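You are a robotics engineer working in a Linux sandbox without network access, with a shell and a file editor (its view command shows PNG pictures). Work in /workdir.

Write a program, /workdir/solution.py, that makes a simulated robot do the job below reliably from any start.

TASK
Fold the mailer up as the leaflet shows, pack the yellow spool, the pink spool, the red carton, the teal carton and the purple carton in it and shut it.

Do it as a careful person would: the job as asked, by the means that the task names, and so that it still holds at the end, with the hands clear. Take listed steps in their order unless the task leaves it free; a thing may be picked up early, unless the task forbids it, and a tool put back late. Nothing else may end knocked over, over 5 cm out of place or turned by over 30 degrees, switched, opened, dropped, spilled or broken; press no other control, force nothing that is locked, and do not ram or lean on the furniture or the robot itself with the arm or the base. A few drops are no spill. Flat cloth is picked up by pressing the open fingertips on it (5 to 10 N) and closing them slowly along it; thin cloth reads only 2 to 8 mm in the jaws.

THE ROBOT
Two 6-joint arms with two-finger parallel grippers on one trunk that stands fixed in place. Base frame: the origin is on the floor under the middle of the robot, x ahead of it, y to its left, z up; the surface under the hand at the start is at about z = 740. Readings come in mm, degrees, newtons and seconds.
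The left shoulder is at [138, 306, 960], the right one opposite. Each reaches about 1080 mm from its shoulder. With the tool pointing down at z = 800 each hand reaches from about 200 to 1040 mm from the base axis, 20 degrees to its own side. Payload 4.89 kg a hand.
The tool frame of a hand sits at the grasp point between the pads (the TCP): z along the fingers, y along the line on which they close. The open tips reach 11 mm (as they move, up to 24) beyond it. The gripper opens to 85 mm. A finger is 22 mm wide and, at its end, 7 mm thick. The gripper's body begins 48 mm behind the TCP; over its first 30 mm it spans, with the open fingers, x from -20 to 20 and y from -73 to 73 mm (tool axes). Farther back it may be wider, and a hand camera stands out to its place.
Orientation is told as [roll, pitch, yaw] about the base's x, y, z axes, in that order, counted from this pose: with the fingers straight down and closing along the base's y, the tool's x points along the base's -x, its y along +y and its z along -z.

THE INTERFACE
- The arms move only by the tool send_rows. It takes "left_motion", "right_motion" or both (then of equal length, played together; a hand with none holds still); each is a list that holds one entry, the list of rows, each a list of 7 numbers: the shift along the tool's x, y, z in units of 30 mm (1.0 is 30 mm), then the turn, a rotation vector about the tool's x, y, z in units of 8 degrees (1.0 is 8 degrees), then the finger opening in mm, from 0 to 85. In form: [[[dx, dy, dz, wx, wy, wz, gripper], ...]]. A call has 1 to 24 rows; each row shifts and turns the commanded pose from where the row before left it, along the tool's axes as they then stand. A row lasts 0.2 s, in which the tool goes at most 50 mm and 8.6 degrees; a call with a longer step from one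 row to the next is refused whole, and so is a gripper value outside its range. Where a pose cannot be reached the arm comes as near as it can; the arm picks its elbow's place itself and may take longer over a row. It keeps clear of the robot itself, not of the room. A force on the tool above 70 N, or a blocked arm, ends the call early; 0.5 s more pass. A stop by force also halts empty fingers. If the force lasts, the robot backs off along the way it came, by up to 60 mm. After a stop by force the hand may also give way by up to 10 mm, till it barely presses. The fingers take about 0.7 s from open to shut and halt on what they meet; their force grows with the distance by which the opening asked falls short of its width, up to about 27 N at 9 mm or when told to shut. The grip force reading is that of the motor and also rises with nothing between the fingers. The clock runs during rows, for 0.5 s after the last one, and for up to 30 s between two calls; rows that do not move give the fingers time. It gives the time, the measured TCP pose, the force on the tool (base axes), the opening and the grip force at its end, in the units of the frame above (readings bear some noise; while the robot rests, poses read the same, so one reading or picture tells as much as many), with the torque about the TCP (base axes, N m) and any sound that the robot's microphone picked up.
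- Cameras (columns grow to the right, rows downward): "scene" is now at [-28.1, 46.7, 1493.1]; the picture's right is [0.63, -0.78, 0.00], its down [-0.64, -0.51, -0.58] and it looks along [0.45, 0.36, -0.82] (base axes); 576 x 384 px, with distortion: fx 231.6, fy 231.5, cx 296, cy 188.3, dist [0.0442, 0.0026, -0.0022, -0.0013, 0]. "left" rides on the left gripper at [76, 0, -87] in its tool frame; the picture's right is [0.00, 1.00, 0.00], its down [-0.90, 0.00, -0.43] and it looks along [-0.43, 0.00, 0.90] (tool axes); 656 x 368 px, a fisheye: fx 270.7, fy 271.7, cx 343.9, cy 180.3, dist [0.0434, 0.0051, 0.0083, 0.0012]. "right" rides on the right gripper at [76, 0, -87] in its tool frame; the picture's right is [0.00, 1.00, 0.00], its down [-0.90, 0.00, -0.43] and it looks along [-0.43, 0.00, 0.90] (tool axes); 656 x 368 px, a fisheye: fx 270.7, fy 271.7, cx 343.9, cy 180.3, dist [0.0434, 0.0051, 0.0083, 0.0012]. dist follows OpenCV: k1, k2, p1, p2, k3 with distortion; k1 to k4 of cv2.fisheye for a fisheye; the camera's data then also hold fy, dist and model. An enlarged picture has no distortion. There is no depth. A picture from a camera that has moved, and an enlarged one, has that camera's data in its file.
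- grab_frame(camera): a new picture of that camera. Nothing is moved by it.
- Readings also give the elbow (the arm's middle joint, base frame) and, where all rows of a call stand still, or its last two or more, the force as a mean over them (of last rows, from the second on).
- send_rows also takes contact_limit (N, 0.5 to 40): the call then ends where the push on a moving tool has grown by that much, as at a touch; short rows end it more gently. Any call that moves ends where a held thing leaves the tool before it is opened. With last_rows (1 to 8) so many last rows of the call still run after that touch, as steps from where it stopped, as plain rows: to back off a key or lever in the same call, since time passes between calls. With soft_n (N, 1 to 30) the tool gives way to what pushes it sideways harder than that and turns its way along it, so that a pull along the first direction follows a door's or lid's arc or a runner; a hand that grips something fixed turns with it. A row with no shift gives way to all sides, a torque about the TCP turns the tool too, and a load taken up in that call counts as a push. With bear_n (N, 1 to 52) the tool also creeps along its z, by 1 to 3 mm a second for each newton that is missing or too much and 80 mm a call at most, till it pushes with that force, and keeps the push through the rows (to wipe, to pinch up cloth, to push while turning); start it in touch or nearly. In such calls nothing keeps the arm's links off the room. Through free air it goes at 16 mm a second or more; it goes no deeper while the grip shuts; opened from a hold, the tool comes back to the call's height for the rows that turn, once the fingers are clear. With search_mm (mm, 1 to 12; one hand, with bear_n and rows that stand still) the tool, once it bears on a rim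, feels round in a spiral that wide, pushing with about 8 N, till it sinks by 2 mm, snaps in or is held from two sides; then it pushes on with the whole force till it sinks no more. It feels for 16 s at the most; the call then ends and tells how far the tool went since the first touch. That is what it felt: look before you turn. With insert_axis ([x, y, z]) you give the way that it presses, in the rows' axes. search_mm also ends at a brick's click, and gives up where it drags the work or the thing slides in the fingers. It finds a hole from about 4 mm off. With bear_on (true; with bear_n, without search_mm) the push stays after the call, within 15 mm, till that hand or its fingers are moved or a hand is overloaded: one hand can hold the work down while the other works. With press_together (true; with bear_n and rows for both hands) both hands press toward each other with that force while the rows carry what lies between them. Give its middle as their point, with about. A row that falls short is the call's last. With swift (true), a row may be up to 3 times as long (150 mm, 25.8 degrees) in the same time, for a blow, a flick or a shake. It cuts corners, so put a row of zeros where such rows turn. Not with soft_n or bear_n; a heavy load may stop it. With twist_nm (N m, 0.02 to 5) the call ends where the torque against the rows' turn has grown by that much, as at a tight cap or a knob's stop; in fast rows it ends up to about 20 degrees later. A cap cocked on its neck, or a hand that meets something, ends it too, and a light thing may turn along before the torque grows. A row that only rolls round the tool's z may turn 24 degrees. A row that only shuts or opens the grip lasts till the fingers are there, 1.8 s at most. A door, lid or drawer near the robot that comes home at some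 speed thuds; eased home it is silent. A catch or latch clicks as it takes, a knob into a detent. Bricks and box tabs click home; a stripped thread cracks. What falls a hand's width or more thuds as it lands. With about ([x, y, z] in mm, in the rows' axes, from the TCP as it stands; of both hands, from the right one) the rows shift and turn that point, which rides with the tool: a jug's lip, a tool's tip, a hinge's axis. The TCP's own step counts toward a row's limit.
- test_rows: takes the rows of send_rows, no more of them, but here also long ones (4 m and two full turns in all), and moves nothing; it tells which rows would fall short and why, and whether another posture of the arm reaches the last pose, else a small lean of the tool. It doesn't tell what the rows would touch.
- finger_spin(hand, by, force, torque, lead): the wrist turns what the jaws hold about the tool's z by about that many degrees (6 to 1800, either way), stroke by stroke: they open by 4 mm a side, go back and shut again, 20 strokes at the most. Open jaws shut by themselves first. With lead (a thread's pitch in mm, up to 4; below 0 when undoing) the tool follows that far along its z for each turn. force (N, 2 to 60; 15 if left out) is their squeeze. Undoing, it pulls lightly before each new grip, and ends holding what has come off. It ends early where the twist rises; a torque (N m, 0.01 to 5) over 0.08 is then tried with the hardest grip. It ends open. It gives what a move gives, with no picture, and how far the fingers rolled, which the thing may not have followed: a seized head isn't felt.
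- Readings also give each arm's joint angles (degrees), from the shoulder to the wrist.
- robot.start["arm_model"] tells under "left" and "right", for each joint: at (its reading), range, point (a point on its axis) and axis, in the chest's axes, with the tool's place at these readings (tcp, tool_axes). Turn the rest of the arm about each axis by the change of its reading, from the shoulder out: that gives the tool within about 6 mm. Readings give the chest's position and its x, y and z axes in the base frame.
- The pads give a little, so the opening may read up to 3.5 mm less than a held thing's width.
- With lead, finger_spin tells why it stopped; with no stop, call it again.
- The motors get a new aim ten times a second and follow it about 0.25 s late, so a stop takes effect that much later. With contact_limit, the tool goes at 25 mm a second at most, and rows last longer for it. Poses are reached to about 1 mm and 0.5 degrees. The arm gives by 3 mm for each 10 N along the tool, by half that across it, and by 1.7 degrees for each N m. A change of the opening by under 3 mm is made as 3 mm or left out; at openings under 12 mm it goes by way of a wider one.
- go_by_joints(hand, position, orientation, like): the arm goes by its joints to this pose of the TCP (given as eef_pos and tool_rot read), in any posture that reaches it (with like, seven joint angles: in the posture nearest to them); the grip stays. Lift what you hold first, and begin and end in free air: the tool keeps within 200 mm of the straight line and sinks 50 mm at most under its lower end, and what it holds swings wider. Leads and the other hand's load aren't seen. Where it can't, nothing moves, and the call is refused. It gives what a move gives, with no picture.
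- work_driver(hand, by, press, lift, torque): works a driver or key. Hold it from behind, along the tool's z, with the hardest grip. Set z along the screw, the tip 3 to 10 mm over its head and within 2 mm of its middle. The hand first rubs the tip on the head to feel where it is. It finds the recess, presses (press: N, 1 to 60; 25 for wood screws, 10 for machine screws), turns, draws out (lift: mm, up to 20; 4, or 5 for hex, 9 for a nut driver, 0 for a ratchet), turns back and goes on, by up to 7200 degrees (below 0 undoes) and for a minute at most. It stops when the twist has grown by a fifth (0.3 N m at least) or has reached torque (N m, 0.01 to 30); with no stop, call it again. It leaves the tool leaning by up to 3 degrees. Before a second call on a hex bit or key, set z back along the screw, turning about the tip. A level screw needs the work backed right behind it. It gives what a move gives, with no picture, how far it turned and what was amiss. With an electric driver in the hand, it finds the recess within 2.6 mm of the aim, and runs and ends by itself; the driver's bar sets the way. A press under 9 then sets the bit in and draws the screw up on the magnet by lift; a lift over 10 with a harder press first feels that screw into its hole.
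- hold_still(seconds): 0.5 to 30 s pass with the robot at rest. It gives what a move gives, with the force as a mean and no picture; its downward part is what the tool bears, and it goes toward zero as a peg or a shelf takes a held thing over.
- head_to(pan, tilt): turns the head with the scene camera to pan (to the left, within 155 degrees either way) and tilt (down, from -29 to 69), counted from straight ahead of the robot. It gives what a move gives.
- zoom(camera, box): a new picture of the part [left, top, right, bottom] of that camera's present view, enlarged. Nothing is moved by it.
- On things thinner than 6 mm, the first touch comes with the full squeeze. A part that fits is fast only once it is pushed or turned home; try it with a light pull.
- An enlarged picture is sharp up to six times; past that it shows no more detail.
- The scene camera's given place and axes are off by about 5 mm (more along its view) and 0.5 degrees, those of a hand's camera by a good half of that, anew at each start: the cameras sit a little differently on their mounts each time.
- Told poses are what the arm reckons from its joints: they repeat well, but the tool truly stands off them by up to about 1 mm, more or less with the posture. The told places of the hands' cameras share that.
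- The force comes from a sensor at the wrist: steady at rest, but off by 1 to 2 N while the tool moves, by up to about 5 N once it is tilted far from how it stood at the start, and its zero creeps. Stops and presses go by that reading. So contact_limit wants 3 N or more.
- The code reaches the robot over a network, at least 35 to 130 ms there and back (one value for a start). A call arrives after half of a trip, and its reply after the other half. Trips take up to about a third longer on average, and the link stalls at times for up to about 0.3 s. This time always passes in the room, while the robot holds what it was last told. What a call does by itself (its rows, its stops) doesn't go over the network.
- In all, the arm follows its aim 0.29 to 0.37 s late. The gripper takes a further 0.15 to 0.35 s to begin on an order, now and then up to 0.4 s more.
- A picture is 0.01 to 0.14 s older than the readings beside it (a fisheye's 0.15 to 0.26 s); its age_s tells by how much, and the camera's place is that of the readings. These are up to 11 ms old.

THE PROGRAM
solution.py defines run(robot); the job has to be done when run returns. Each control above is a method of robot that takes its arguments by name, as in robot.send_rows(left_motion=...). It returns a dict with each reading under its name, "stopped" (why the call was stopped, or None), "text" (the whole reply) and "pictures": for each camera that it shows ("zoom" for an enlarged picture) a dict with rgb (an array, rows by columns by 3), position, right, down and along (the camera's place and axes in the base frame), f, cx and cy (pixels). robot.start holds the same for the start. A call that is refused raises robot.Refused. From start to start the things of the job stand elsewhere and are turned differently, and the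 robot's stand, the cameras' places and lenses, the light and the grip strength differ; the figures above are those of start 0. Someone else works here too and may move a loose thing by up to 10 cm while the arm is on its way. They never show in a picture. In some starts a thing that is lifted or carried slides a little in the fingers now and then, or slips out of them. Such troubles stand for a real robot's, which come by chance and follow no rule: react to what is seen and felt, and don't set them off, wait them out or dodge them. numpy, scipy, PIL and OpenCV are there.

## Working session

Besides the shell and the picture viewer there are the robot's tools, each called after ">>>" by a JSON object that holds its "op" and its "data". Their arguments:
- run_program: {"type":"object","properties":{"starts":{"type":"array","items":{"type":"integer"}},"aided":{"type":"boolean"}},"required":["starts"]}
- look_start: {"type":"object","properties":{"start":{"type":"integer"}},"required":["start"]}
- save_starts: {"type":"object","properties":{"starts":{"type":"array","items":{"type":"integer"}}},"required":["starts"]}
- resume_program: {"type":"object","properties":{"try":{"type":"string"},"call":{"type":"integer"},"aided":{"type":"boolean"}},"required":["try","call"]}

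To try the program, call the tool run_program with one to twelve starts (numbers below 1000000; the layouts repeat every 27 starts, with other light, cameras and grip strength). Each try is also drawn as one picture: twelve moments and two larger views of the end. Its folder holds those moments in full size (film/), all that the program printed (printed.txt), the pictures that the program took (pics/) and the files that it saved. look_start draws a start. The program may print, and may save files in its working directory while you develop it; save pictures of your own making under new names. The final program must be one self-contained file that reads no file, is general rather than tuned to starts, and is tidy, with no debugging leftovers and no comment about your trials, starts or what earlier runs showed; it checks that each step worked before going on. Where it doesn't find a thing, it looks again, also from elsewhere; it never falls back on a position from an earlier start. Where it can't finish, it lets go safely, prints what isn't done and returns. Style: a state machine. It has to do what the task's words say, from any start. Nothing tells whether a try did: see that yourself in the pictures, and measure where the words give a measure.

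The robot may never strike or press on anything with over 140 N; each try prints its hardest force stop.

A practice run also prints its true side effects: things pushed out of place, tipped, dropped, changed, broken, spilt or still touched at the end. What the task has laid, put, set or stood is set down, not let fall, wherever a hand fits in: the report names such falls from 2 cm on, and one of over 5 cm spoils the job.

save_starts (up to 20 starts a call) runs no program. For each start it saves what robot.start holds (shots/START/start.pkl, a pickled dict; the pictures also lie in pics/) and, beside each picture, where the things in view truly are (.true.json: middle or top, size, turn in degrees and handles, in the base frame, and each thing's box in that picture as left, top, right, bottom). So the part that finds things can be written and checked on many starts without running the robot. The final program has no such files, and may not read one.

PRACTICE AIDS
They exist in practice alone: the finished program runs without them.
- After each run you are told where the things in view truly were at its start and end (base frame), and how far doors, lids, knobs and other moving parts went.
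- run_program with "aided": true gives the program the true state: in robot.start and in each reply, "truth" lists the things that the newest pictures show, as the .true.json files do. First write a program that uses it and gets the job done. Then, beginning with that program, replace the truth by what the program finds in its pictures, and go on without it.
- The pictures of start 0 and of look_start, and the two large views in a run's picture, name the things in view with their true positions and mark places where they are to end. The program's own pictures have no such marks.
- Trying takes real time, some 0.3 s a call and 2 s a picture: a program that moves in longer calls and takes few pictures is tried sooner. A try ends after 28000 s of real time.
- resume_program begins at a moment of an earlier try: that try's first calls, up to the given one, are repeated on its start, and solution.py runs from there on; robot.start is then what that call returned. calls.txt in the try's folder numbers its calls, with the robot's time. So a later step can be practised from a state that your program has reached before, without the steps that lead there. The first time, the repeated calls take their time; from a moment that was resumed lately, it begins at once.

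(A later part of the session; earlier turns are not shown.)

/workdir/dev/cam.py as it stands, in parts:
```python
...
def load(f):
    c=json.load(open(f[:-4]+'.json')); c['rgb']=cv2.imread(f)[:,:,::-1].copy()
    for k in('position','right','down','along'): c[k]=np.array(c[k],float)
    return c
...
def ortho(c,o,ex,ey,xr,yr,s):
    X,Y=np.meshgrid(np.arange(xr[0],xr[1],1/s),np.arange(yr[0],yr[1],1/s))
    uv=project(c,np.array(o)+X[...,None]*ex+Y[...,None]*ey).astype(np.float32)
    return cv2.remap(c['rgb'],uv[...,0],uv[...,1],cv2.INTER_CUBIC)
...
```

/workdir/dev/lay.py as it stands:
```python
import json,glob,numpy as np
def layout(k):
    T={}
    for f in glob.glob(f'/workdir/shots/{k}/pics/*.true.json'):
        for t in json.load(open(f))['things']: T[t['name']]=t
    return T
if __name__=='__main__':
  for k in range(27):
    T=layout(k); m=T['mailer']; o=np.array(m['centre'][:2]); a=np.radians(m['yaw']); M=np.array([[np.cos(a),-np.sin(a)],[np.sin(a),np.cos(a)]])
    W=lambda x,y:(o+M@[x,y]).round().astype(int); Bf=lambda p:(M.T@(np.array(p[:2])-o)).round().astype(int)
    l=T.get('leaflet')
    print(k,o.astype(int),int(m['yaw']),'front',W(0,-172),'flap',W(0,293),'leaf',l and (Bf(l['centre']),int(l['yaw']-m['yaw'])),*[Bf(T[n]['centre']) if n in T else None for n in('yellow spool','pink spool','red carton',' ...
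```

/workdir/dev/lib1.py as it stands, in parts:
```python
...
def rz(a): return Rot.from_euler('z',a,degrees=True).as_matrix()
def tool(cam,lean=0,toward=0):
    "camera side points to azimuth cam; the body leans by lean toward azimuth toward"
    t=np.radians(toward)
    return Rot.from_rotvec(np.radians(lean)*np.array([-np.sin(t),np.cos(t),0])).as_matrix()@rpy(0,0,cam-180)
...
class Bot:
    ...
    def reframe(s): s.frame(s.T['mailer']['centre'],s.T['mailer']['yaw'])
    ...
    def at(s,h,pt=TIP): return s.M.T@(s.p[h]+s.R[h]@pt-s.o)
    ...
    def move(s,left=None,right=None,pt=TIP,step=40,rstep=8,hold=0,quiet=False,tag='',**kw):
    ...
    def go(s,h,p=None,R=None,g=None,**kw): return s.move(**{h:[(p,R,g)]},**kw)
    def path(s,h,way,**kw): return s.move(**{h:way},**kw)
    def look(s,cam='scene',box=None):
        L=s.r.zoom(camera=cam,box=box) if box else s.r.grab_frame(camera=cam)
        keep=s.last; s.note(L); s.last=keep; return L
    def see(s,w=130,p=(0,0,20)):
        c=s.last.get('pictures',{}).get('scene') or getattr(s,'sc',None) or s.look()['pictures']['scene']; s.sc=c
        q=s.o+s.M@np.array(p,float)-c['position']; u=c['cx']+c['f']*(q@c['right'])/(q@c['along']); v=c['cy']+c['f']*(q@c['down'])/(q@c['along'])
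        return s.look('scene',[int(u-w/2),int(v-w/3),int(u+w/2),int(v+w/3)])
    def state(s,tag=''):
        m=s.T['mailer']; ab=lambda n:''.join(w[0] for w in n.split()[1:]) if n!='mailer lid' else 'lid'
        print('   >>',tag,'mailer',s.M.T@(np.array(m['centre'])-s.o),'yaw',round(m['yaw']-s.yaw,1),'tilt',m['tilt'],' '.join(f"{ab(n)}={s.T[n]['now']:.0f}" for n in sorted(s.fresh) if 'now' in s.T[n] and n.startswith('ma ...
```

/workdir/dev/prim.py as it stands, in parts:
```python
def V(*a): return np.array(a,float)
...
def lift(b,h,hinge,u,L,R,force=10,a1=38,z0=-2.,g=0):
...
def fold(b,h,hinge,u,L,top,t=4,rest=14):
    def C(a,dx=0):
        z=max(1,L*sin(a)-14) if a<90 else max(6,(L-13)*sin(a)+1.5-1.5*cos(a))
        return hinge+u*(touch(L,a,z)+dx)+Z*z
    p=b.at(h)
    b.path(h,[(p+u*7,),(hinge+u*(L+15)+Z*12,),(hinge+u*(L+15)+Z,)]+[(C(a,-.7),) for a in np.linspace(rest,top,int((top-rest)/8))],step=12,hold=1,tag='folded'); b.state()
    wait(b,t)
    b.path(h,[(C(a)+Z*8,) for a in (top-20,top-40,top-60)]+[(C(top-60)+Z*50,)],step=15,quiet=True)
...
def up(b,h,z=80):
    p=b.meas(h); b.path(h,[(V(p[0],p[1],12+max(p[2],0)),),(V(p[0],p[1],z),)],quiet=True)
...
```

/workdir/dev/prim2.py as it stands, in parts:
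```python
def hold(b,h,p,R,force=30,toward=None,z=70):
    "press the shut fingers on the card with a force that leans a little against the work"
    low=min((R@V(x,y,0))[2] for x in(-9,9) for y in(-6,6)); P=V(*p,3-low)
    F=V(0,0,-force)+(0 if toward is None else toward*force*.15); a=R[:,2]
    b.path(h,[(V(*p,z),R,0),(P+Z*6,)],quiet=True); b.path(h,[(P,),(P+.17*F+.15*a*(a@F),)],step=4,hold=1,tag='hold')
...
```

View /workdir/dev/m.png

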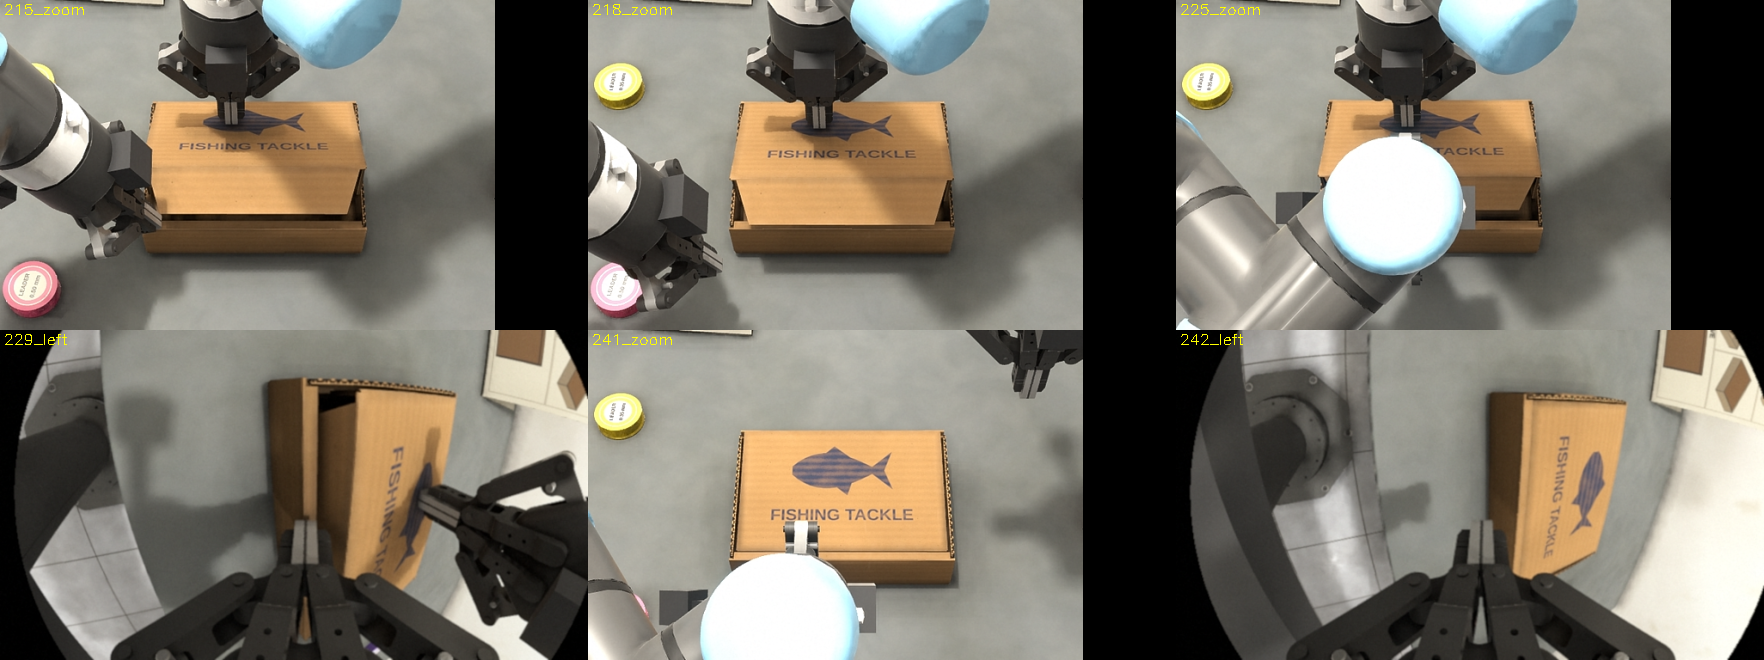

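```bash
cd /workdir/dev; python3 lay.py; cat cam.py; python3 - <<'E'
from lay import layout
import collections
c=collections.Counter()
for k in range(27):
    for n in layout(k): c[n]+=1
print(c)
print(layout(0)['leaflet'],layout(0)['mailer'],layout(0)['purple carton'])
E
```

```text
0 [454 372] -82 front [284 348] flap [744 413] leaf None [-230   33] [-331   17] [ 139 -181] [227 126] [287   0]
1 [646 -77] -149 front [557  70] flap [ 797 -328] leaf None [-249  -49] [-199 -136] [267 -49] [213  33] [321 126]
2 [673  45] -137 front [556 171] flap [ 873 -169] leaf None [-247  -61] [-302   86] [ 381 -140] [239 -68] [197 164]
3 [724   4] -153 front [646 157] flap [ 857 -257] leaf None [-196 -178] [-326  -83] [224 253] [238 -52] [201 105]
4 [756   4] -139 front [643 134] flap [ 948 -217] leaf None [-238 -110] [-200    8] [ 227 -110] [298  27] [238 170]
5 [427 375] -94 front [255 387] flap [719 355] leaf None [-316  -20] [-258 -151] [246 -48] [261  44] [193 278]
6 [627  62] -165 front [582 228] flap [ 703 -221] leaf None [-238 -252] [-253  -67] [251 217] [ 34 343] [238  54]
7 [592   5] -106 front [427  52] flap [874 -76] leaf (array([-414,  164]), 20) [-264   26] [-328  -67] [260 -67] [304  92] [245 211]
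8 [399 426] -93 front [227 435] flap [692 411] leaf (array([-406,  281]), 0) [-255  -96] [-220    3] [304  46] [339 171] [167 268]
9 [722 -98] -112 front [563 -34] flap [ 994 -208] leaf None [-220  -76] [-368  -80] [ 204 -246] [ 304 -193] [  79 -236]
10 [621  28] -140 front [510 160] flap [ 809 -196] leaf None [-220  -40] [-185  165] [215  86] [227 -26] [190 310]
11 [720  13] -117 front [567  91] flap [ 981 -120] leaf None [-210   -2] [-211   86] [ 228 -258] [ 155 -224] [278 -95]
12 [587 353] -54 front [448 252] flap [824 525] leaf None [-243   78] [-269  -71] [ 236 -182] [ 136 -291] [284   5]
13 [704  -7] -134 front [580 112] flap [ 915 -211] leaf None [-377   -1] [-288  -69] [ 196 -183] [233 -89] [337 -70]
14 [426  31] -87 front [254  22] flap [719  46] leaf (array([-303,  366]), -5) [-236  133] [-204 -106] [267  14] [334 -78] [354 104]
15 [675  67] 17 front [725 -97] flap [589 347] leaf None [205 130] [248  58] [-239  -33] [-132 -243] [-298  -58]
16 [688 102] -168 front [652 270] flap [ 749 -185] leaf None [-184 -190] [-222  -91] [235 373] [276  -2] [150 327]
17 [683 115] -144 front [582 254] flap [ 855 -122] leaf None [-290   -4] [-246 -166] [202 159] [268  39] [361 250]
18 [459 306] -86 front [287 294] flap [751 326] leaf None [-347  -60] [-313   66] [305  -9] [203 -44] [217 145]
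19 [623 449] 107 front [787 499] flap [343 363] leaf None [334 209] [268 148] [-341   89] [-118  345] [-226   85]
20 [681 124] -132 front [553 239] flap [899 -72] leaf None [-236  -67] [-274  119] [261   5] [ 339 -142] [209 131]
21 [694 -53] -128 front [558  53] flap [ 925 -233] leaf None [-200  114] [-268  -53] [ 168 -186] [313 -36] [225 -21]
22 [635 385] 61 front [785 302] flap [379 527] leaf None [142 375] [205 166] [-225  176] [-276  -86] [-314   98]
23 [776  58] -159 front [714 219] flap [ 881 -216] leaf None [-263 -107] [-125 -163] [300 159] [267  17] [215 144]
24 [759  49] -148 front [668 195] flap [ 914 -199] leaf None [-312  -92] [-231 -162] [256 -72] [185 296] [233  70]
25 [563 372] -108 front [399 425] flap [842 281] leaf None [-207 -167] [-208 -304] [ 255 -165] [256   5] [309  90]
26 [ 693 -156] 151 front [776  -6] flap [ 551 -412] leaf None [ -17 -375] [  81 -296] [ 258 -142] [211 139] [252  22]
import numpy as np, cv2, json
def load(f):
    c=json.load(open(f[:-4]+'.json')); c['rgb']=cv2.imread(f)[:,:,::-1].copy()
    for k in('position','right','down','along'): c[k]=np.array(c[k],float)
    return c
def project(c,P):
    P=np.asarray(P,float); Q=(P-c['position'])@np.array([c['right'],c['down'],c['along']]).T
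    x,y,z=Q[...,0],Q[...,1],Q[...,2]; m=c.get('model'); fy=c.get('fy',c['f'])
    if m=='fisheye':
        r=np.hypot(x,y)+1e-9; t=np.arctan2(r,z); k=c['dist']; t2=t*t
        d=t*(1+t2*(k[0]+t2*(k[1]+t2*(k[2]+t2*k[3])))); u,v=x/r*d,y/r*d
    else:
        z=np.maximum(z,1e-3); u,v=x/z,y/z
        if m=='radial':
            k=c['dist']; r2=u*u+v*v; s=1+r2*(k[0]+r2*(k[1]+r2*k[4]))
            u,v=u*s+2*k[2]*u*v+k[3]*(r2+2*u*u),v*s+k[2]*(r2+2*v*v)+2*k[3]*u*v
    return np.stack([u*c['f']+c['cx'],v*fy+c['cy']],-1)
def ortho(c,o,ex,ey,xr,yr,s):
    X,Y=np.meshgrid(np.arange(xr[0],xr[1],1/s),np.arange(yr[0],yr[1],1/s))
    uv=project(c,np.array(o)+X[...,None]*ex+Y[...,None]*ey).astype(np.float32)
    return cv2.remap(c['rgb'],uv[...,0],uv[...,1],cv2.INTER_CUBIC)
def grid(im,xr,yr,s,st=10):
    im=im.copy()
    for x in range(int(np.ceil(xr[0]/st))*st,int(xr[1]),st):
        for y in range(int(np.ceil(yr[0]/st))*st,int(yr[1]),st):
            cv2.circle(im,(round((x-xr[0])*s),round((y-yr[0])*s)),1 if (x%50 or y%50) else 2,(0,0,255),-1)
        if x%(2*st)==0: cv2.putText(im,str(x),(round((x-xr[0])*s)-10,12),0,.4,(255,255,0),1)
    for y in range(int(np.ceil(yr[0]/st))*st,int(yr[1]),st):
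        if y%(2*st)==0: cv2.putText(im,str(y),(0,round((y-yr[0])*s)+4),0,.4,(255,255,0),1)
    return im
Counter({'mailer': 27, 'yellow spool': 27, 'mailer inside': 27, 'pink spool': 27, 'red carton': 27, 'teal carton': 27, 'purple carton': 27, 'mailer left front ear': 21, 'mailer right back ear': 21, 'mailer left side': 20, 'mailer inner wall': 20, 'mailer right lid wing': 20, 'mailer wall top': 19, 'mailer right side': 19, 'mailer front wall': 18, 'mailer right front ear': 15, 'mailer left back ear': 12, 'mailer lid flap': 11, 'mailer lid': 11, 'mailer back wall': 10, 'mailer left lid wing': 8, 'red bead pot': 4, 'leaflet': 3, 'light switch rocker': 2, 'bell sinker': 2, 'blue swivel pot': 2})Traceback (most recent call last):
  File "<stdin>", line 7, in <module>
KeyError: 'leaflet'
```

```bash
cd /workdir/dev; cat > top.py <<'E'
import numpy as np, cv2, pickle,sys
from cam import *
from lay import layout
ims=[]
for k in range(27):
    c=load(f'/workdir/shots/{k}/pics/000_scene.png')
    s=.3
    im=ortho(c,(1300,900,740),np.array([0,-1.,0]),np.array([-1.,0,0]),(0,1700),(0,1250),s)
    im=np.ascontiguousarray(im[:,:,::-1]); cv2.putText(im,str(k),(5,20),0,.7,(0,255,255),2)
    for y in(420,-420): cv2.circle(im,(int((900-y)*s),int((1300-60)*s)),5,(0,0,255),-1)
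    ims.append(im)
ims.append(ims[0]*0)
for j,r in enumerate((range(0,16,4),range(16,28,4))):
    cv2.imwrite(f'm{j+1}.png',np.vstack([np.hstack(ims[i:i+4]) for i in r]))
E
python3 top.py
```

```text
(no output)
```

View /workdir/dev/m1.png

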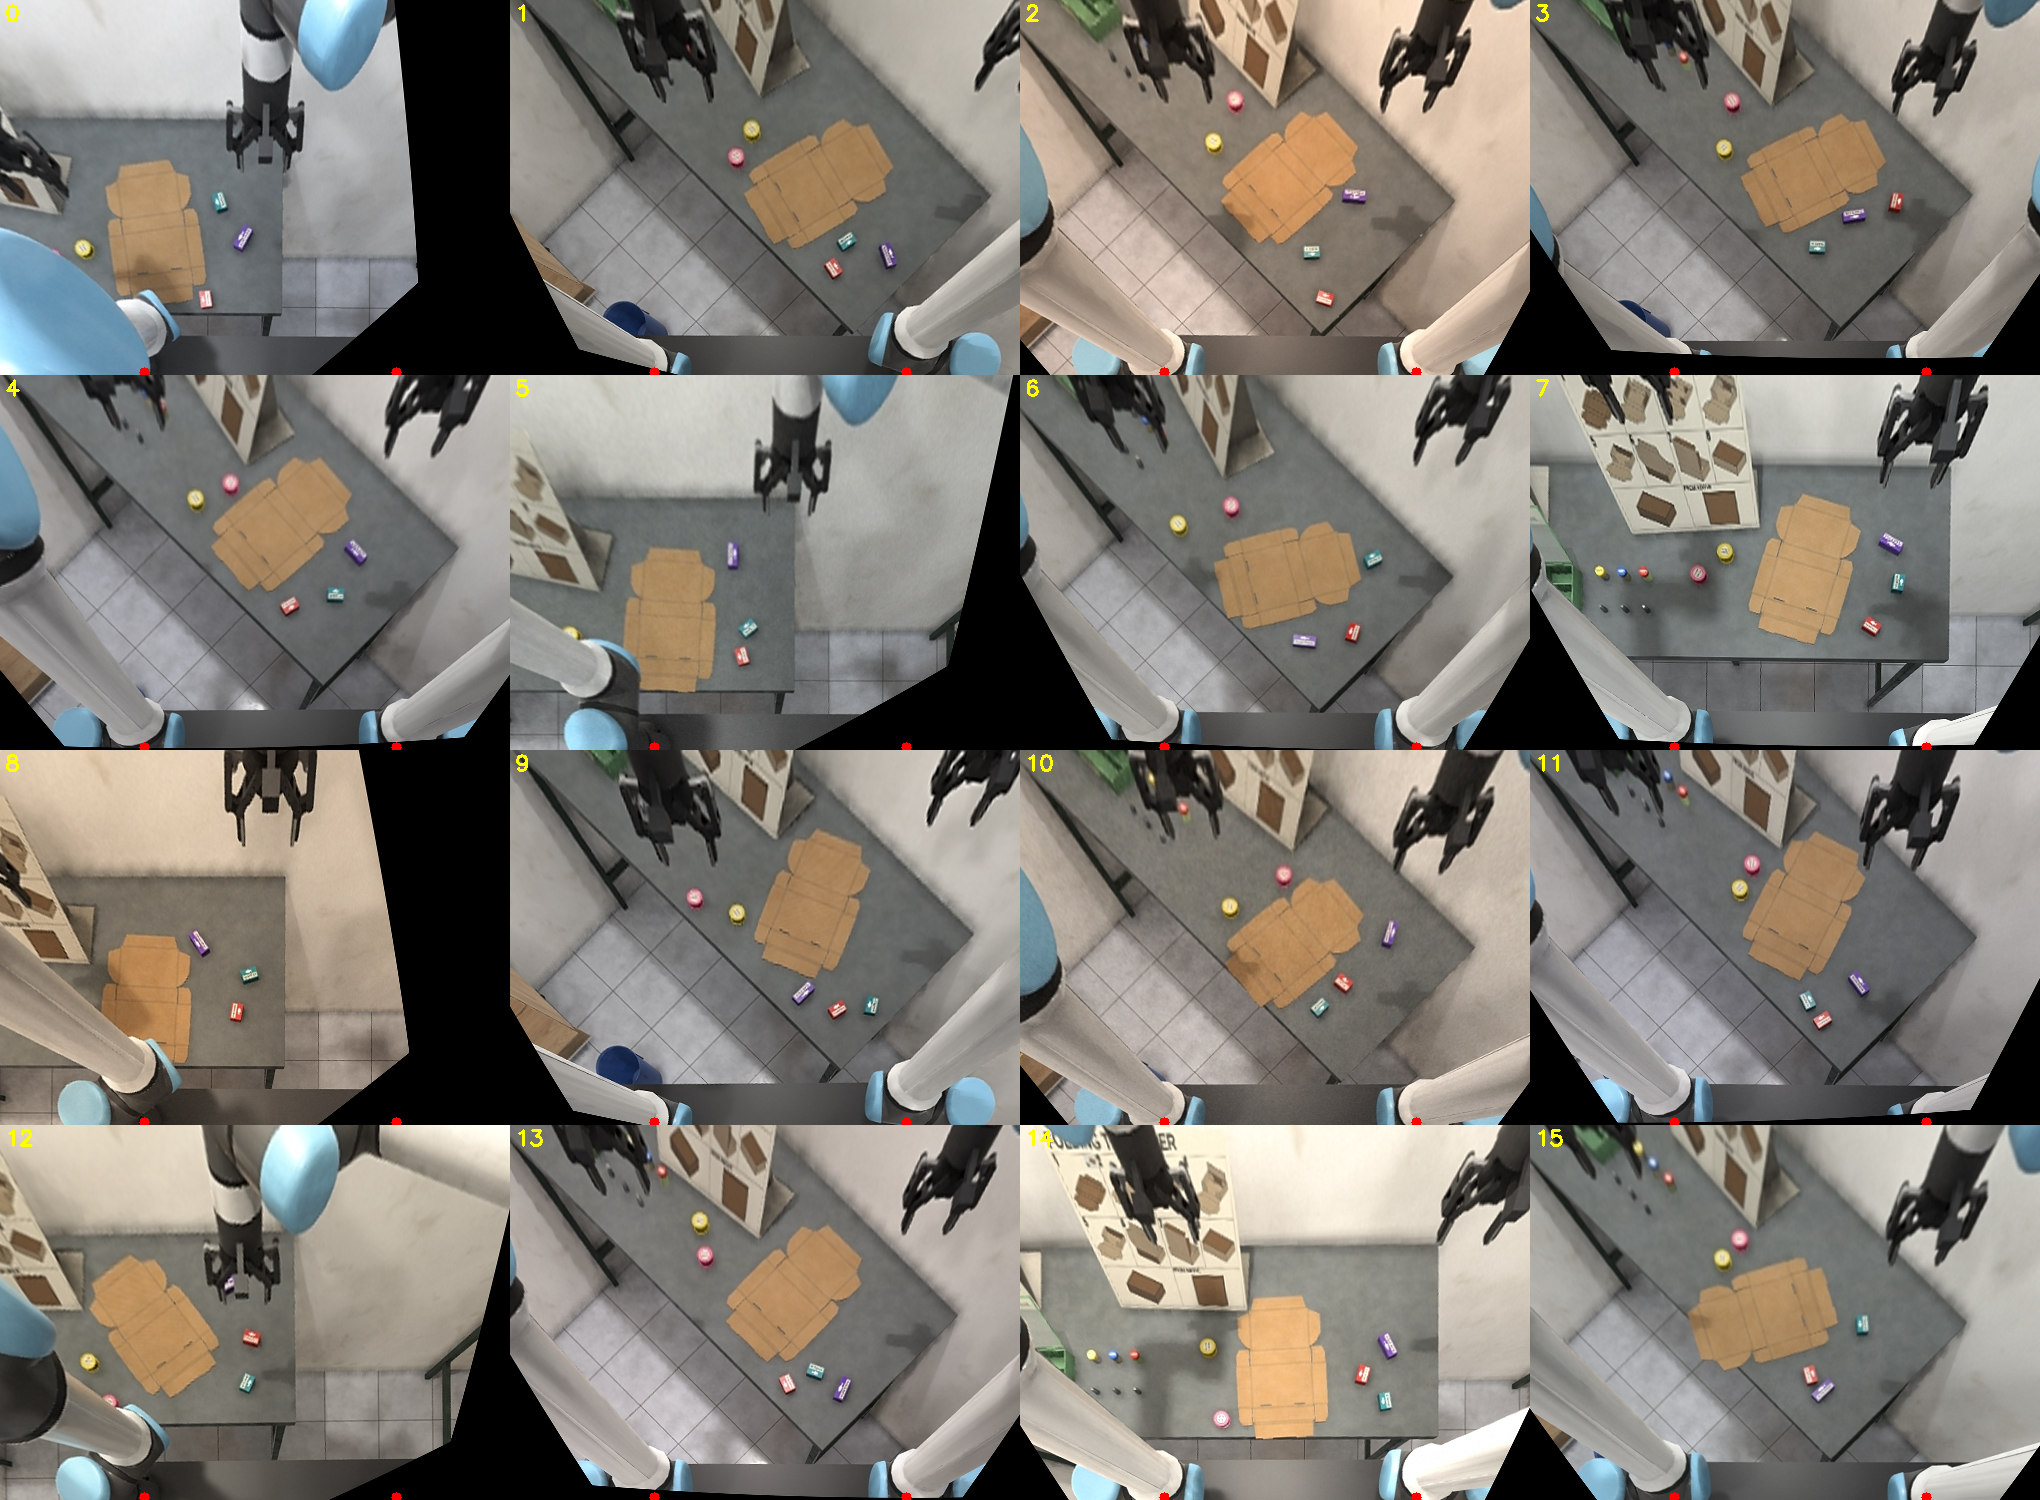

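View /workdir/dev/m2.png

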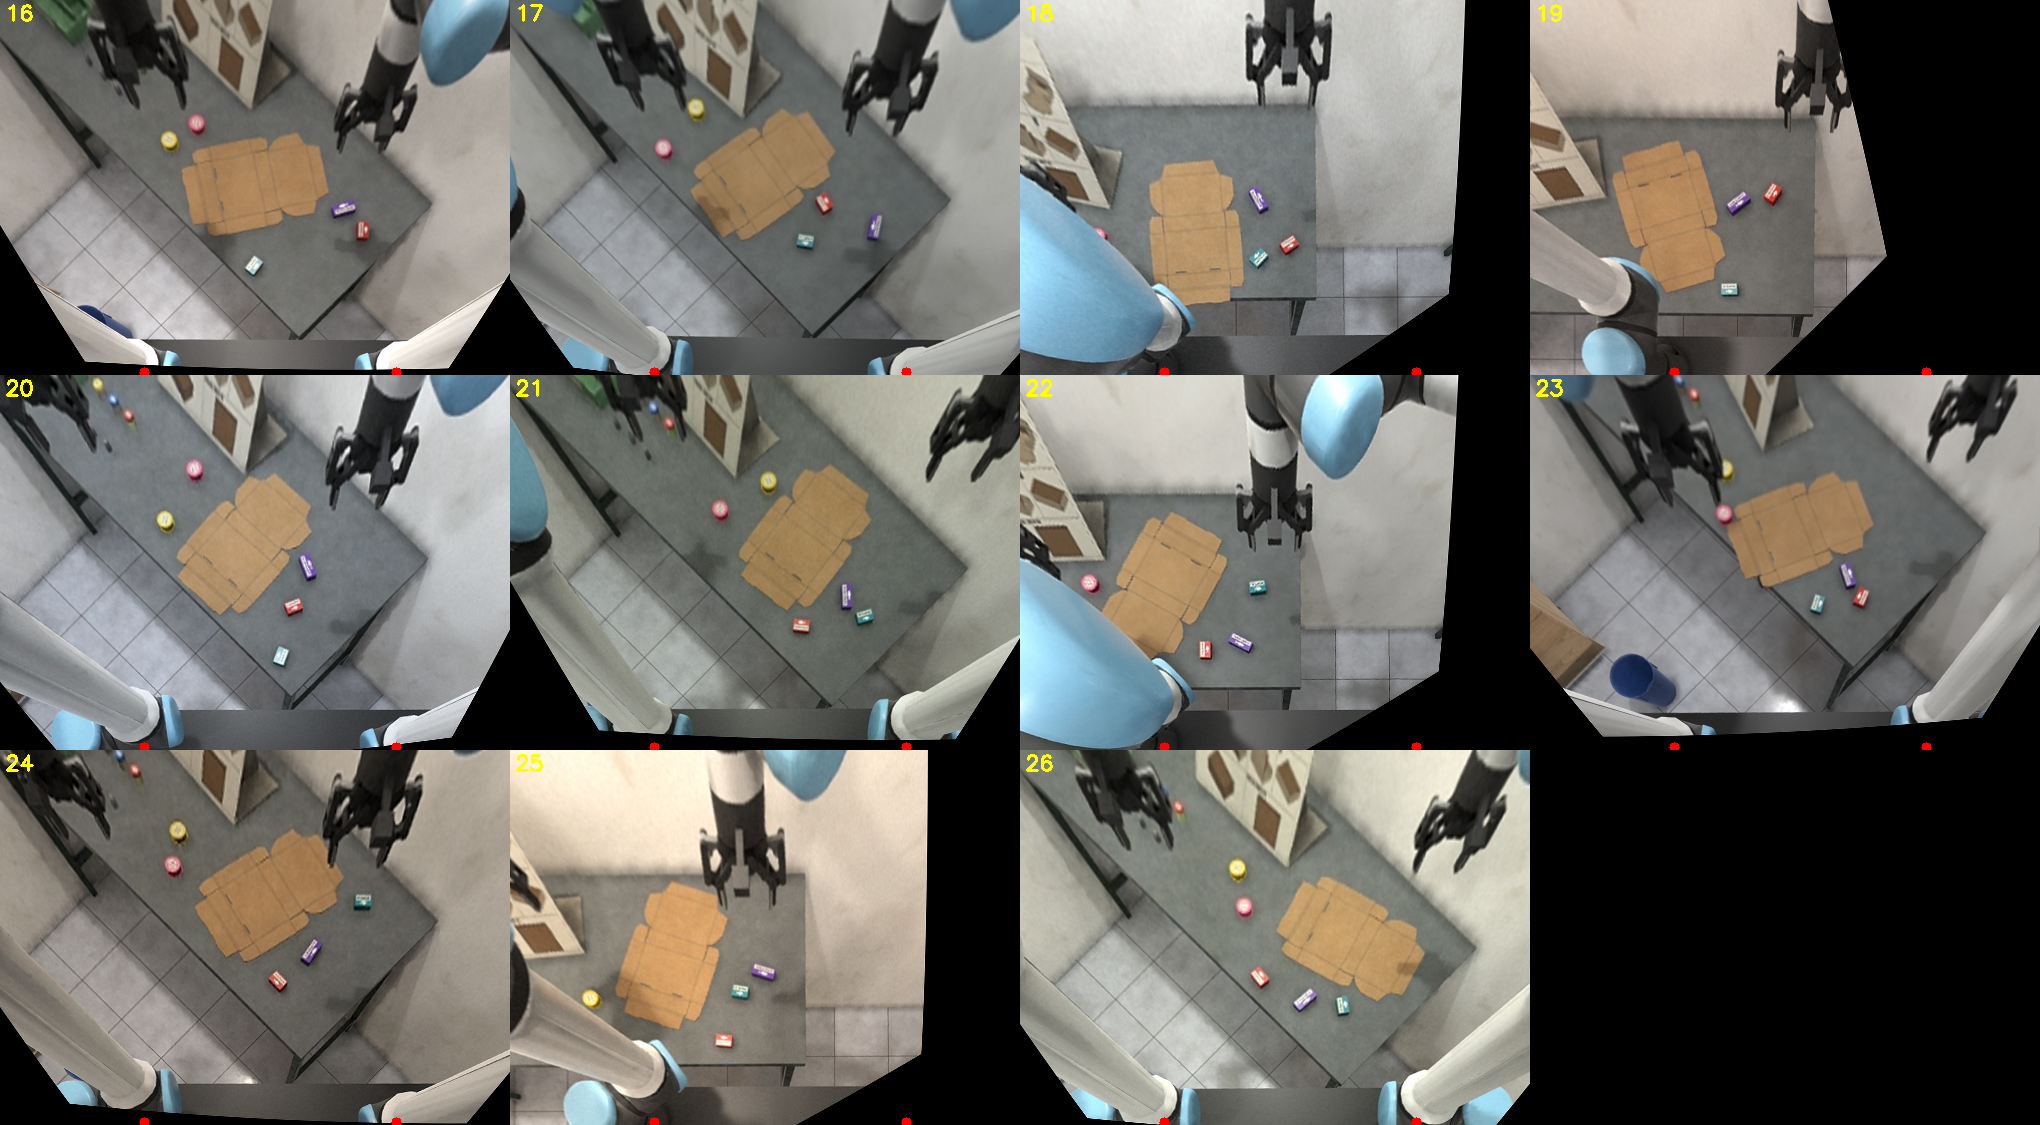

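```bash
cd /workdir
cat > dev/e24.py <<'E'
def run(robot):
    b=Bot(robot); print(b.T['mailer'])
    Ra,Rb=tool(-110,10,-150),tool(-20)
    pa,pb=V(-20,-50,0),V(20,230,0); c=V(0,90,0)
    b.move(left=[(pa+Z*120,Ra,0)],right=[(pb+Z*200,Rb,0)],quiet=True)
    b.move(left=[(pa+Z*8,)],right=[(pb+Z*8,)],quiet=True)
    b.move(left=[(pa-Z*0,)],right=[(pb-Z*1,)],hold=1,step=4)
    a=15
    b.move(left=[(c+rz(t)@(pa-c),) for t in np.linspace(0,a,6)],right=[(c+rz(t)@(pb-c)-Z,) for t in np.linspace(0,a,6)],hold=1,step=15)
    b.move(left=[(b.at('left')+Z*40,)],right=[(b.at('right')+V(150,0,80),)],quiet=True); b.look(); b.state('turned'); b.reframe()
    b.path('left',[((0,40,40),),((0,40,8),)],quiet=True); b.go('left',(0,40,0),step=4,hold=1); b.go('left',(30,60,0),step=15,hold=1); b.go('left',(-60,0,90),tool(-90,15,180),quiet=True); b.look(); b.state('slid'); b.reframe()
    b.go('right',(160,0,120),tool(-90),quiet=True)
    hg,u=V(101.5,0,0),V(1,0,0)
    hold(b,'left',(-55,0),tool(-90,15,180),35,u)
    lift(b,'right',hg,u,48.2,tool(-90),a1=42); fold(b,'right',hg,u,48.2,150); up(b,'left'); b.see(); b.state('rest')
E
dev/mk dev/prim.py dev/prim2.py dev/e24.py
```

```text
10:38:15
```

>>> {"op": "run_program", "data": {"starts": [7,34,41], "aided": true}}

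```text
start 7: the program ran to its end; ended at 43 s after 25 calls; force stops 0; side effects: none; picture: runs/044_start7/film.png
truly, at the start (base frame, mm): mailer middle [592.0, 5.0, 741.0], turned -106.0 degrees; yellow spool middle [690.0, 252.0, 748.0], turned 87.0 degrees; mailer inside top [593.0, 4.0, 743.0], turned -106.0 degrees; pink spool middle [618.0, 339.0, 748.0], turned -31.0 degrees; red carton middle [456.0, -227.0, 748.0], turned -123.0 degrees; teal carton middle [597.0, -313.0, 748.0], turned 172.0 degrees; purple carton middle [727.0, -289.0, 748.0], turned 61.0 degrees; leaflet middle [864.0, 358.0, 873.0], turned -86.0 degrees; mailer right side middle [557.0, -116.0, 741.0], turned to 0.0 degrees (shut 90.0, open 0.0); mailer right front ear middle [463.0, -89.0, 741.0], turned to -0.0 degrees (shut 90.0, open 0.0); mailer right back ear middle [648.0, -142.0, 741.0], turned to 0.0 degrees (shut 90.0, open 0.0); mailer left side middle [627.0, 125.0, 741.0], turned to 0.0 degrees (shut 90.0, open 0.0); red bead pot middle [615.0, 510.0, 753.0], turned -90.0 degrees; mailer left front ear middle [533.0, 152.0, 741.0], turned to -0.0 degrees (shut 90.0, open 0.0); mailer left back ear middle [718.0, 99.0, 741.0], turned to 0.0 degrees (shut 90.0, open 0.0); mailer right lid wing middle [742.0, -159.0, 741.0], turned to 0.0 degrees (shut 90.0, open 0.0)
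truly, at the end (base frame, mm): mailer middle [607.0, -39.0, 742.0], turned -96.0 degrees; yellow spool middle [690.0, 252.0, 748.0], turned 87.0 degrees; mailer inside top [609.0, -39.0, 743.0], turned -96.0 degrees; pink spool middle [618.0, 339.0, 748.0], turned -31.0 degrees; red carton middle [456.0, -227.0, 748.0], turned -123.0 degrees; teal carton middle [597.0, -313.0, 748.0], turned 172.0 degrees; purple carton middle [727.0, -289.0, 748.0], turned 61.0 degrees; mailer right side middle [596.0, -143.0, 765.0], turned to 82.0 degrees (shut 90.0, open 0.0); mailer left side middle [621.0, 86.0, 742.0], turned to 0.0 degrees (shut 90.0, open 0.0); mailer right back ear middle [690.0, -155.0, 765.0], turned to -4.7 degrees (shut 90.0, open 0.0); mailer right front ear middle [499.0, -135.0, 765.0], turned to -4.8 degrees (shut 90.0, open 0.0); mailer front wall middle [512.0, -28.0, 742.0], turned to 0.0 degrees (shut 90.0, open 0.0); mailer back wall middle [702.0, -49.0, 742.0], turned to -0.0 degrees (shut 90.0, open 0.0); mailer left front ear middle [524.0, 97.0, 742.0], turned to 0.0 degrees (shut 90.0, open 0.0); mailer left back ear middle [715.0, 76.0, 742.0], turned to 0.0 degrees (shut 90.0, open 0.0); mailer wall top middle [485.0, -25.0, 742.0], turned to 0.0 degrees (shut 90.0, open 0.0)
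truly, parts that move: mailer right side turns from 90 (shut) to 0 (open) degrees: 0 at the start, 0 to 142.4 on the way, 82 at the end; mailer right front ear turns from 90 (shut) to 0 (open) degrees: -0 at the start, -17.6 to -0 on the way, -4.8 at the end; mailer right back ear turns from 90 (shut) to 0 (open) degrees: 0 at the start, -17.5 to 0 on the way, -4.7 at the end; mailer left side turns from 90 (shut) to 0 (open) degrees: 0 at the start, 0 to 0 on the way, 0 at the end; mailer left front ear turns from 90 (shut) to 0 (open) degrees: -0 at the start, -0 to -0 on the way, 0 at the end; mailer left back ear turns from 90 (shut) to 0 (open) degrees: 0 at the start, 0 to 0 on the way, 0 at the end; mailer right lid wing turns from 90 (shut) to 0 (open) degrees: 0 at the start, 0 to 0 on the way, 0 at the end; mailer front wall turns from 90 (shut) to 0 (open) degrees: -0 at the start, -0 to -0 on the way, 0 at the end
{'name': 'mailer', 'centre': [592.0, 5.0, 741.0], 'size': [203.0, 143.0, 3.0], 'yaw': -106.0, 'tilt': 0, 'foot_top_z': [740.0, 743.0]}
 5.8s l cmd[-20. -50.   0.] got[-20.  -50.7   3.9] F[-0.3 -1.5  9.1] w0.0 
 5.8s r cmd[ 20. 230.  -1.] got[ 20.5 229.9   3.8] F[ 1.3 -2.   9.1] w0.0 
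 7.9s l cmd[ 16.9 -50.4   0. ] got[ 15.5 -49.7   4.4] F[-5.5 -0.5  9.8] w0.0 
 7.9s r cmd[-16.9 230.4  -1. ] got[-15.  231.9   4. ] F[5.  0.1 9.9] w0.0 
   >> turned mailer [14.4  4.1  2. ] yaw 9.0 tilt 0 fw=0 iw=-0 lfe=0 ls=0 rbe=0 rfe=0 rlw=0 rs=0 wt=-0
 12.6s l cmd[ 0. 40.  0.] got[-0.  39.2  4.1] F[-0.6 -2.   9.1] w0.0 
 14.1s l cmd[30. 60.  0.] got[29.5 60.   4.2] F[-2.2 -1.9  7.4] w0.0 
   >> slid mailer [26.1 17.3  2. ] yaw 1.0 tilt 0 bw=0 fw=0 lbe=0 lfe=0 ls=0 lid=-0 rbe=0 rlw=0 wt=0
hold 21.4s l cmd[-52.7   0.   -6.5] got[-54.2   0.    2.8] F[-4.  -4.1 21.2] w0.0 
load -5.0 10.9 lifted 29.9s r cmd[140.1  -0.   26.9] got[145.4   0.2  28.3] F[13.4  0.8  4.5] w0.0 
   >>  mailer [0.9 1.1 1. ] yaw 0.0 tilt 0 bw=0 fw=0 lbe=0 lfe=0 ls=0 rbe=0 rfe=0 rs=36 wt=0
folded 35.0s r cmd[77.6 -0.  20.4] got[81.3 -0.1 23.3] F[ 8.6 -1.4  6.7] w0.0 
   >>  mailer [0.9 1.1 1. ] yaw 0.0 tilt 0 bw=0 fw=0 lbe=0 lfe=0 ls=0 rbe=-13 rfe=-13 rs=141 wt=0
   >> rest mailer [0.9 1.1 2. ] yaw 0.0 tilt 0 bw=-0 fw=0 lbe=0 lfe=0 ls=0 rbe=-5 rfe=-5 rs=82 wt=0

start 34: the program ran to its end; ended at 44 s after 24 calls; force stops 0; side effects: none; picture: runs/044_start34/film.png
truly, at the start (base frame, mm): mailer middle [592.0, 5.0, 741.0], turned -106.0 degrees; yellow spool middle [690.0, 253.0, 748.0], turned 87.0 degrees; mailer inside top [593.0, 4.0, 743.0], turned -106.0 degrees; pink spool middle [618.0, 339.0, 748.0], turned -31.0 degrees; red carton middle [456.0, -227.0, 748.0], turned -123.0 degrees; teal carton middle [598.0, -313.0, 748.0], turned 172.0 degrees; purple carton middle [727.0, -289.0, 748.0], turned 61.0 degrees; mailer right lid wing middle [742.0, -158.0, 741.0], turned to 0.0 degrees (shut 90.0, open 0.0); mailer right back ear middle [649.0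, -142.0, 741.0], turned to 0.0 degrees (shut 90.0, open 0.0); mailer left side middle [627.0, 125.0, 741.0], turned to 0.0 degrees (shut 90.0, open 0.0); mailer left front ear middle [533.0, 152.0, 741.0], turned to -0.0 degrees (shut 90.0, open 0.0); mailer left back ear middle [718.0, 99.0, 741.0], turned to 0.0 degrees (shut 90.0, open 0.0); mailer right side middle [557.0, -116.0, 741.0], turned to 0.0 degrees (shut 90.0, open 0.0); mailer lid middle [771.0, -47.0, 741.0], turned to -0.0 degrees (shut 90.0, open 0.0); mailer lid flap middle [853.0, -71.0, 741.0], turned to 0.0 degrees (shut 90.0, open 0.0); mailer front wall middle [500.0, 31.0, 741.0], turned to -0.0 degrees (shut 90.0, open 0.0)
truly, at the end (base frame, mm): mailer middle [606.0, -39.0, 742.0], turned -97.0 degrees; yellow spool middle [690.0, 253.0, 748.0], turned 87.0 degrees; mailer inside top [608.0, -39.0, 743.0], turned -97.0 degrees; pink spool middle [618.0, 339.0, 748.0], turned -31.0 degrees; red carton middle [456.0, -227.0, 748.0], turned -123.0 degrees; teal carton middle [598.0, -313.0, 748.0], turned 172.0 degrees; purple carton middle [727.0, -289.0, 748.0], turned 61.0 degrees; mailer right side middle [593.0, -143.0, 765.0], turned to 82.3 degrees (shut 90.0, open 0.0); mailer left side middle [621.0, 86.0, 742.0], turned to 0.0 degrees (shut 90.0, open 0.0); mailer right back ear middle [687.0, -157.0, 765.0], turned to -6.3 degrees (shut 90.0, open 0.0); mailer right front ear middle [496.0, -134.0, 765.0], turned to -6.4 degrees (shut 90.0, open 0.0); mailer front wall middle [511.0, -27.0, 742.0], turned to 0.0 degrees (shut 90.0, open 0.0); mailer back wall middle [701.0, -50.0, 742.0], turned to 0.0 degrees (shut 90.0, open 0.0); mailer left back ear middle [715.0, 74.0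, 742.0], turned to 0.0 degrees (shut 90.0, open 0.0); mailer left front ear middle [524.0, 98.0, 742.0], turned to 0.0 degrees (shut 90.0, open 0.0); mailer wall top middle [484.0, -24.0, 742.0], turned to 0.0 degrees (shut 90.0, open 0.0)
truly, parts that move: mailer right lid wing turns from 90 (shut) to 0 (open) degrees: 0 at the start, 0 to 0 on the way, 0 at the end; mailer right back ear turns from 90 (shut) to 0 (open) degrees: 0 at the start, -19.1 to 0 on the way, -6.3 at the end; mailer left side turns from 90 (shut) to 0 (open) degrees: 0 at the start, 0 to 0 on the way, 0 at the end; mailer left front ear turns from 90 (shut) to 0 (open) degrees: -0 at the start, -0 to -0 on the way, 0 at the end; mailer left back ear turns from 90 (shut) to 0 (open) degrees: 0 at the start, 0 to 0 on the way, 0 at the end; mailer right side turns from 90 (shut) to 0 (open) degrees: 0 at the start, 0 to 143 on the way, 82.3 at the end; mailer lid turns from 90 (shut) to 0 (open) degrees: -0 at the start, -0 to -0 on the way, -0 at the end; mailer lid flap turns from 90 (shut) to 0 (open) degrees: 0 at the start, 0 to 0 on the way, 0 at the end
{'name': 'mailer', 'centre': [592.0, 5.0, 741.0], 'size': [203.0, 143.0, 3.0], 'yaw': -106.0, 'tilt': 0, 'foot_top_z': [740.0, 743.0]}
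 6.3s l cmd[-20. -50.   0.] got[-19.2 -50.4   4. ] F[-1.2 -3.5 11.2] w0.0 
 6.3s r cmd[ 20. 230.  -1.] got[ 20.9 229.9   2.8] F[ 0.9 -0.8  5.5] w0.0 
 8.4s l cmd[ 16.9 -50.4   0. ] got[ 16.  -49.9   4.3] F[-5.   0.1  8.9] w0.0 
 8.4s r cmd[-16.9 230.4  -1. ] got[-14.5 231.5   2.6] F[4.  0.6 7.2] w0.0 
   >> turned mailer [14.7  3.2  2. ] yaw 8.0 tilt 0 fw=0 iw=0 lfe=0 ls=0 rbe=0 rfe=0 rlw=0 rs=0 wt=0
 13.9s l cmd[-0. 40.  0.] got[ 0.1 40.1  4. ] F[-1.3 -1.3  8.8] w0.0 
 15.5s l cmd[30. 60.  0.] got[30.1 59.9  4.2] F[-3.6 -1.3  7.6] w0.0 
   >> slid mailer [25.8 17.8  2. ] yaw 1.0 tilt 0 fw=0 lbe=0 lfe=0 ls=0 lid=-0 lf=0 rbe=0 rlw=0 wt=0
hold 22.8s l cmd[-52.7  -0.   -6.5] got[-53.7   0.2   2.7] F[-5.6 -3.4 19.8] w0.0 
load -3.7 10.4 lifted 30.3s r cmd[141.1  -0.   27.8] got[145.3   0.4  28.6] F[12.5  0.   3.9] w0.0 
   >>  mailer [0.9 1.1 1. ] yaw 0.0 tilt 0 bw=0 fw=0 lbe=0 lfe=0 ls=0 rbe=0 rfe=0 rs=37 wt=0
folded 35.5s r cmd[77.6  0.  20.4] got[80.2 -0.  22.5] F[ 8.8 -1.7  7. ] w0.0 
   >>  mailer [0.9 1.1 1. ] yaw 0.0 tilt 0 bw=0 fw=0 lbe=0 lfe=0 ls=0 rbe=-15 rfe=-15 rs=142 wt=0
   >> rest mailer [0.9 1.1 2. ] yaw 0.0 tilt 0 bw=0 fw=0 lbe=0 lfe=0 ls=0 rbe=-6 rfe=-6 rs=82 wt=0

start 41: the program ran to its end; ended at 44 s after 24 calls; force stops 0; side effects: none; picture: runs/044_start41/film.png
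truly, at the start (base frame, mm): mailer middle [426.0, 31.0, 741.0], turned -87.0 degrees; yellow spool middle [546.0, 274.0, 748.0], turned 2.0 degrees; mailer inside top [428.0, 31.0, 743.0], turned -87.0 degrees; pink spool middle [309.0, 229.0, 748.0], turned -6.0 degrees; red carton middle [454.0, -235.0, 748.0], turned -16.0 degrees; teal carton middle [366.0, -307.0, 748.0], turned 8.0 degrees; purple carton middle [548.0, -317.0, 748.0], turned 27.0 degrees; leaflet middle [776.0, 353.0, 873.0], turned -92.0 degrees; mailer left lid wing middle [609.0, 155.0, 741.0], turned to 0.0 degrees (shut 90.0, open 0.0); mailer left back ear middle [515.0, 161.0, 741.0], turned to 0.0 degrees (shut 90.0, open 0.0); mailer right back ear middle [527.0, -90.0, 741.0], turned to 0.0 degrees (shut 90.0, open 0.0); mailer right side middle [432.0, -95.0, 741.0], turned to 0.0 degrees (shut 90.0, open 0.0); mailer lid middle [612.0, 40.0, 741.0], turned to -0.0 degrees (shut 90.0, open 0.0); mailer lid flap middle [698.0, 44.0, 741.0], turned to 0.0 degrees (shut 90.0, open 0.0); red bead pot middle [515.0, 510.0, 753.0], turned -90.0 degrees; mailer left side middle [420.0, 156.0, 741.0], turned to 0.0 degrees (shut 90.0, open 0.0)
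truly, at the end (base frame, mm): mailer middle [454.0, -10.0, 742.0], turned -79.0 degrees; yellow spool middle [546.0, 274.0, 748.0], turned 2.0 degrees; mailer inside top [455.0, -10.0, 743.0], turned -79.0 degrees; pink spool middle [309.0, 229.0, 748.0], turned -6.0 degrees; red carton middle [454.0, -235.0, 748.0], turned -16.0 degrees; teal carton middle [366.0, -307.0, 748.0], turned 8.0 degrees; purple carton middle [548.0, -317.0, 748.0], turned 27.0 degrees; mailer right side middle [474.0, -113.0, 765.0], turned to 82.7 degrees (shut 90.0, open 0.0); mailer left side middle [429.0, 113.0, 742.0], turned to 0.1 degrees (shut 90.0, open 0.0); mailer right front ear middle [380.0, -135.0, 765.0], turned to -7.3 degrees (shut 90.0, open 0.0); mailer right back ear middle [568.0, -97.0, 765.0], turned to -7.3 degrees (shut 90.0, open 0.0); mailer back wall middle [548.0, 9.0, 742.0], turned to 0.0 degrees (shut 90.0, open 0.0); mailer front wall middle [360.0, -29.0, 742.0], turned to 0.0 degrees (shut 90.0, open 0.0); mailer left back ear middle [522.0, 132.0, 742.0], turned to 0.0 degrees (shut 90.0, open 0.0); mailer left front ear middle [333.0, 94.0, 742.0], turned to 0.0 degrees (shut 90.0, open 0.0); mailer wall top middle [333.0, -34.0, 742.0], turned to 0.0 degrees (shut 90.0, open 0.0)
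truly, parts that move: mailer left lid wing turns from 90 (shut) to 0 (open) degrees: 0 at the start, 0 to 0.1 on the way, 0.1 at the end; mailer left back ear turns from 90 (shut) to 0 (open) degrees: 0 at the start, 0 to 0 on the way, 0 at the end; mailer right back ear turns from 90 (shut) to 0 (open) degrees: 0 at the start, -20.7 to 0 on the way, -7.3 at the end; mailer right side turns from 90 (shut) to 0 (open) degrees: 0 at the start, 0 to 143.6 on the way, 82.7 at the end; mailer lid turns from 90 (shut) to 0 (open) degrees: -0 at the start, -0 to -0 on the way, -0 at the end; mailer lid flap turns from 90 (shut) to 0 (open) degrees: 0 at the start, 0 to 0.1 on the way, 0.1 at the end; mailer left side turns from 90 (shut) to 0 (open) degrees: 0 at the start, 0 to 0.1 on the way, 0.1 at the end; mailer front wall turns from 90 (shut) to 0 (open) degrees: -0 at the start, -0 to -0 on the way, 0 at the end
{'name': 'mailer', 'centre': [426.0, 31.0, 741.0], 'size': [203.0, 143.0, 3.0], 'yaw': -87.0, 'tilt': 0, 'foot_top_z': [740.0, 743.0]}
 6.4s l cmd[-20. -50.   0.] got[-19.6 -49.7   4.2] F[-1.5 -1.1 13.9] w0.0 
 6.4s r cmd[ 20. 230.  -1.] got[ 19.5 229.5   2.3] F[ 0.4 -2.   6. ] w0.0 
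 8.6s l cmd[ 16.9 -50.4   0. ] got[ 15.4 -50.2   4.1] F[-6.8 -0.5 13.8] w0.0 
 8.6s r cmd[-16.9 230.4  -1. ] got[-15.6 231.7   2.3] F[5.3 0.2 8.4] w0.0 
   >> turned mailer [17.2  4.1  2. ] yaw 8.0 tilt 0 fw=0 iw=-0 lfe=0 ls=0 rbe=0 rfe=0 rlw=0 rs=0 wt=-0
 13.5s l cmd[-0. 40.  0.] got[ 0.  40.3  4.5] F[-1.8 -1.4 11.6] w0.0 
 15.1s l cmd[30. 60.  0.] got[29.7 59.5  4.2] F[-3.9 -1.7 11.5] w0.0 
   >> slid mailer [26.8 17.2  2. ] yaw 0.0 tilt 0 fw=0 lbe=0 lfe=0 ls=0 lid=-0 lf=0 rbe=0 rlw=0 wt=0
hold 22.9s l cmd[-52.7   0.   -6.5] got[-54.    0.7   2.9] F[-8.7 -3.  27. ] w0.0 
load -3.7 9.5 lifted 30.6s r cmd[141.1   0.   27.8] got[145.3   0.1  28.7] F[11.2  0.1  3.8] w0.0 
   >>  mailer [ 1.  -0.2  1. ] yaw 0.0 tilt 0 bw=0 fw=0 lbe=0 lfe=0 ls=0 rbe=0 rfe=0 rs=38 wt=0
folded 35.8s r cmd[77.6  0.  20.4] got[79.7 -0.2 23. ] F[ 8.6 -4.6  9.3] w0.0 
   >>  mailer [1.2 0.8 1. ] yaw 0.0 tilt 0 bw=0 fw=0 lbe=0 lfe=0 ls=0 rbe=-16 rfe=-16 rs=142 wt=0
   >> rest mailer [1.2 0.8 2. ] yaw 0.0 tilt 0 bw=0 fw=0 lbe=0 lfe=0 ls=0 rbe=-7 rfe=-7 rs=83 wt=0
```

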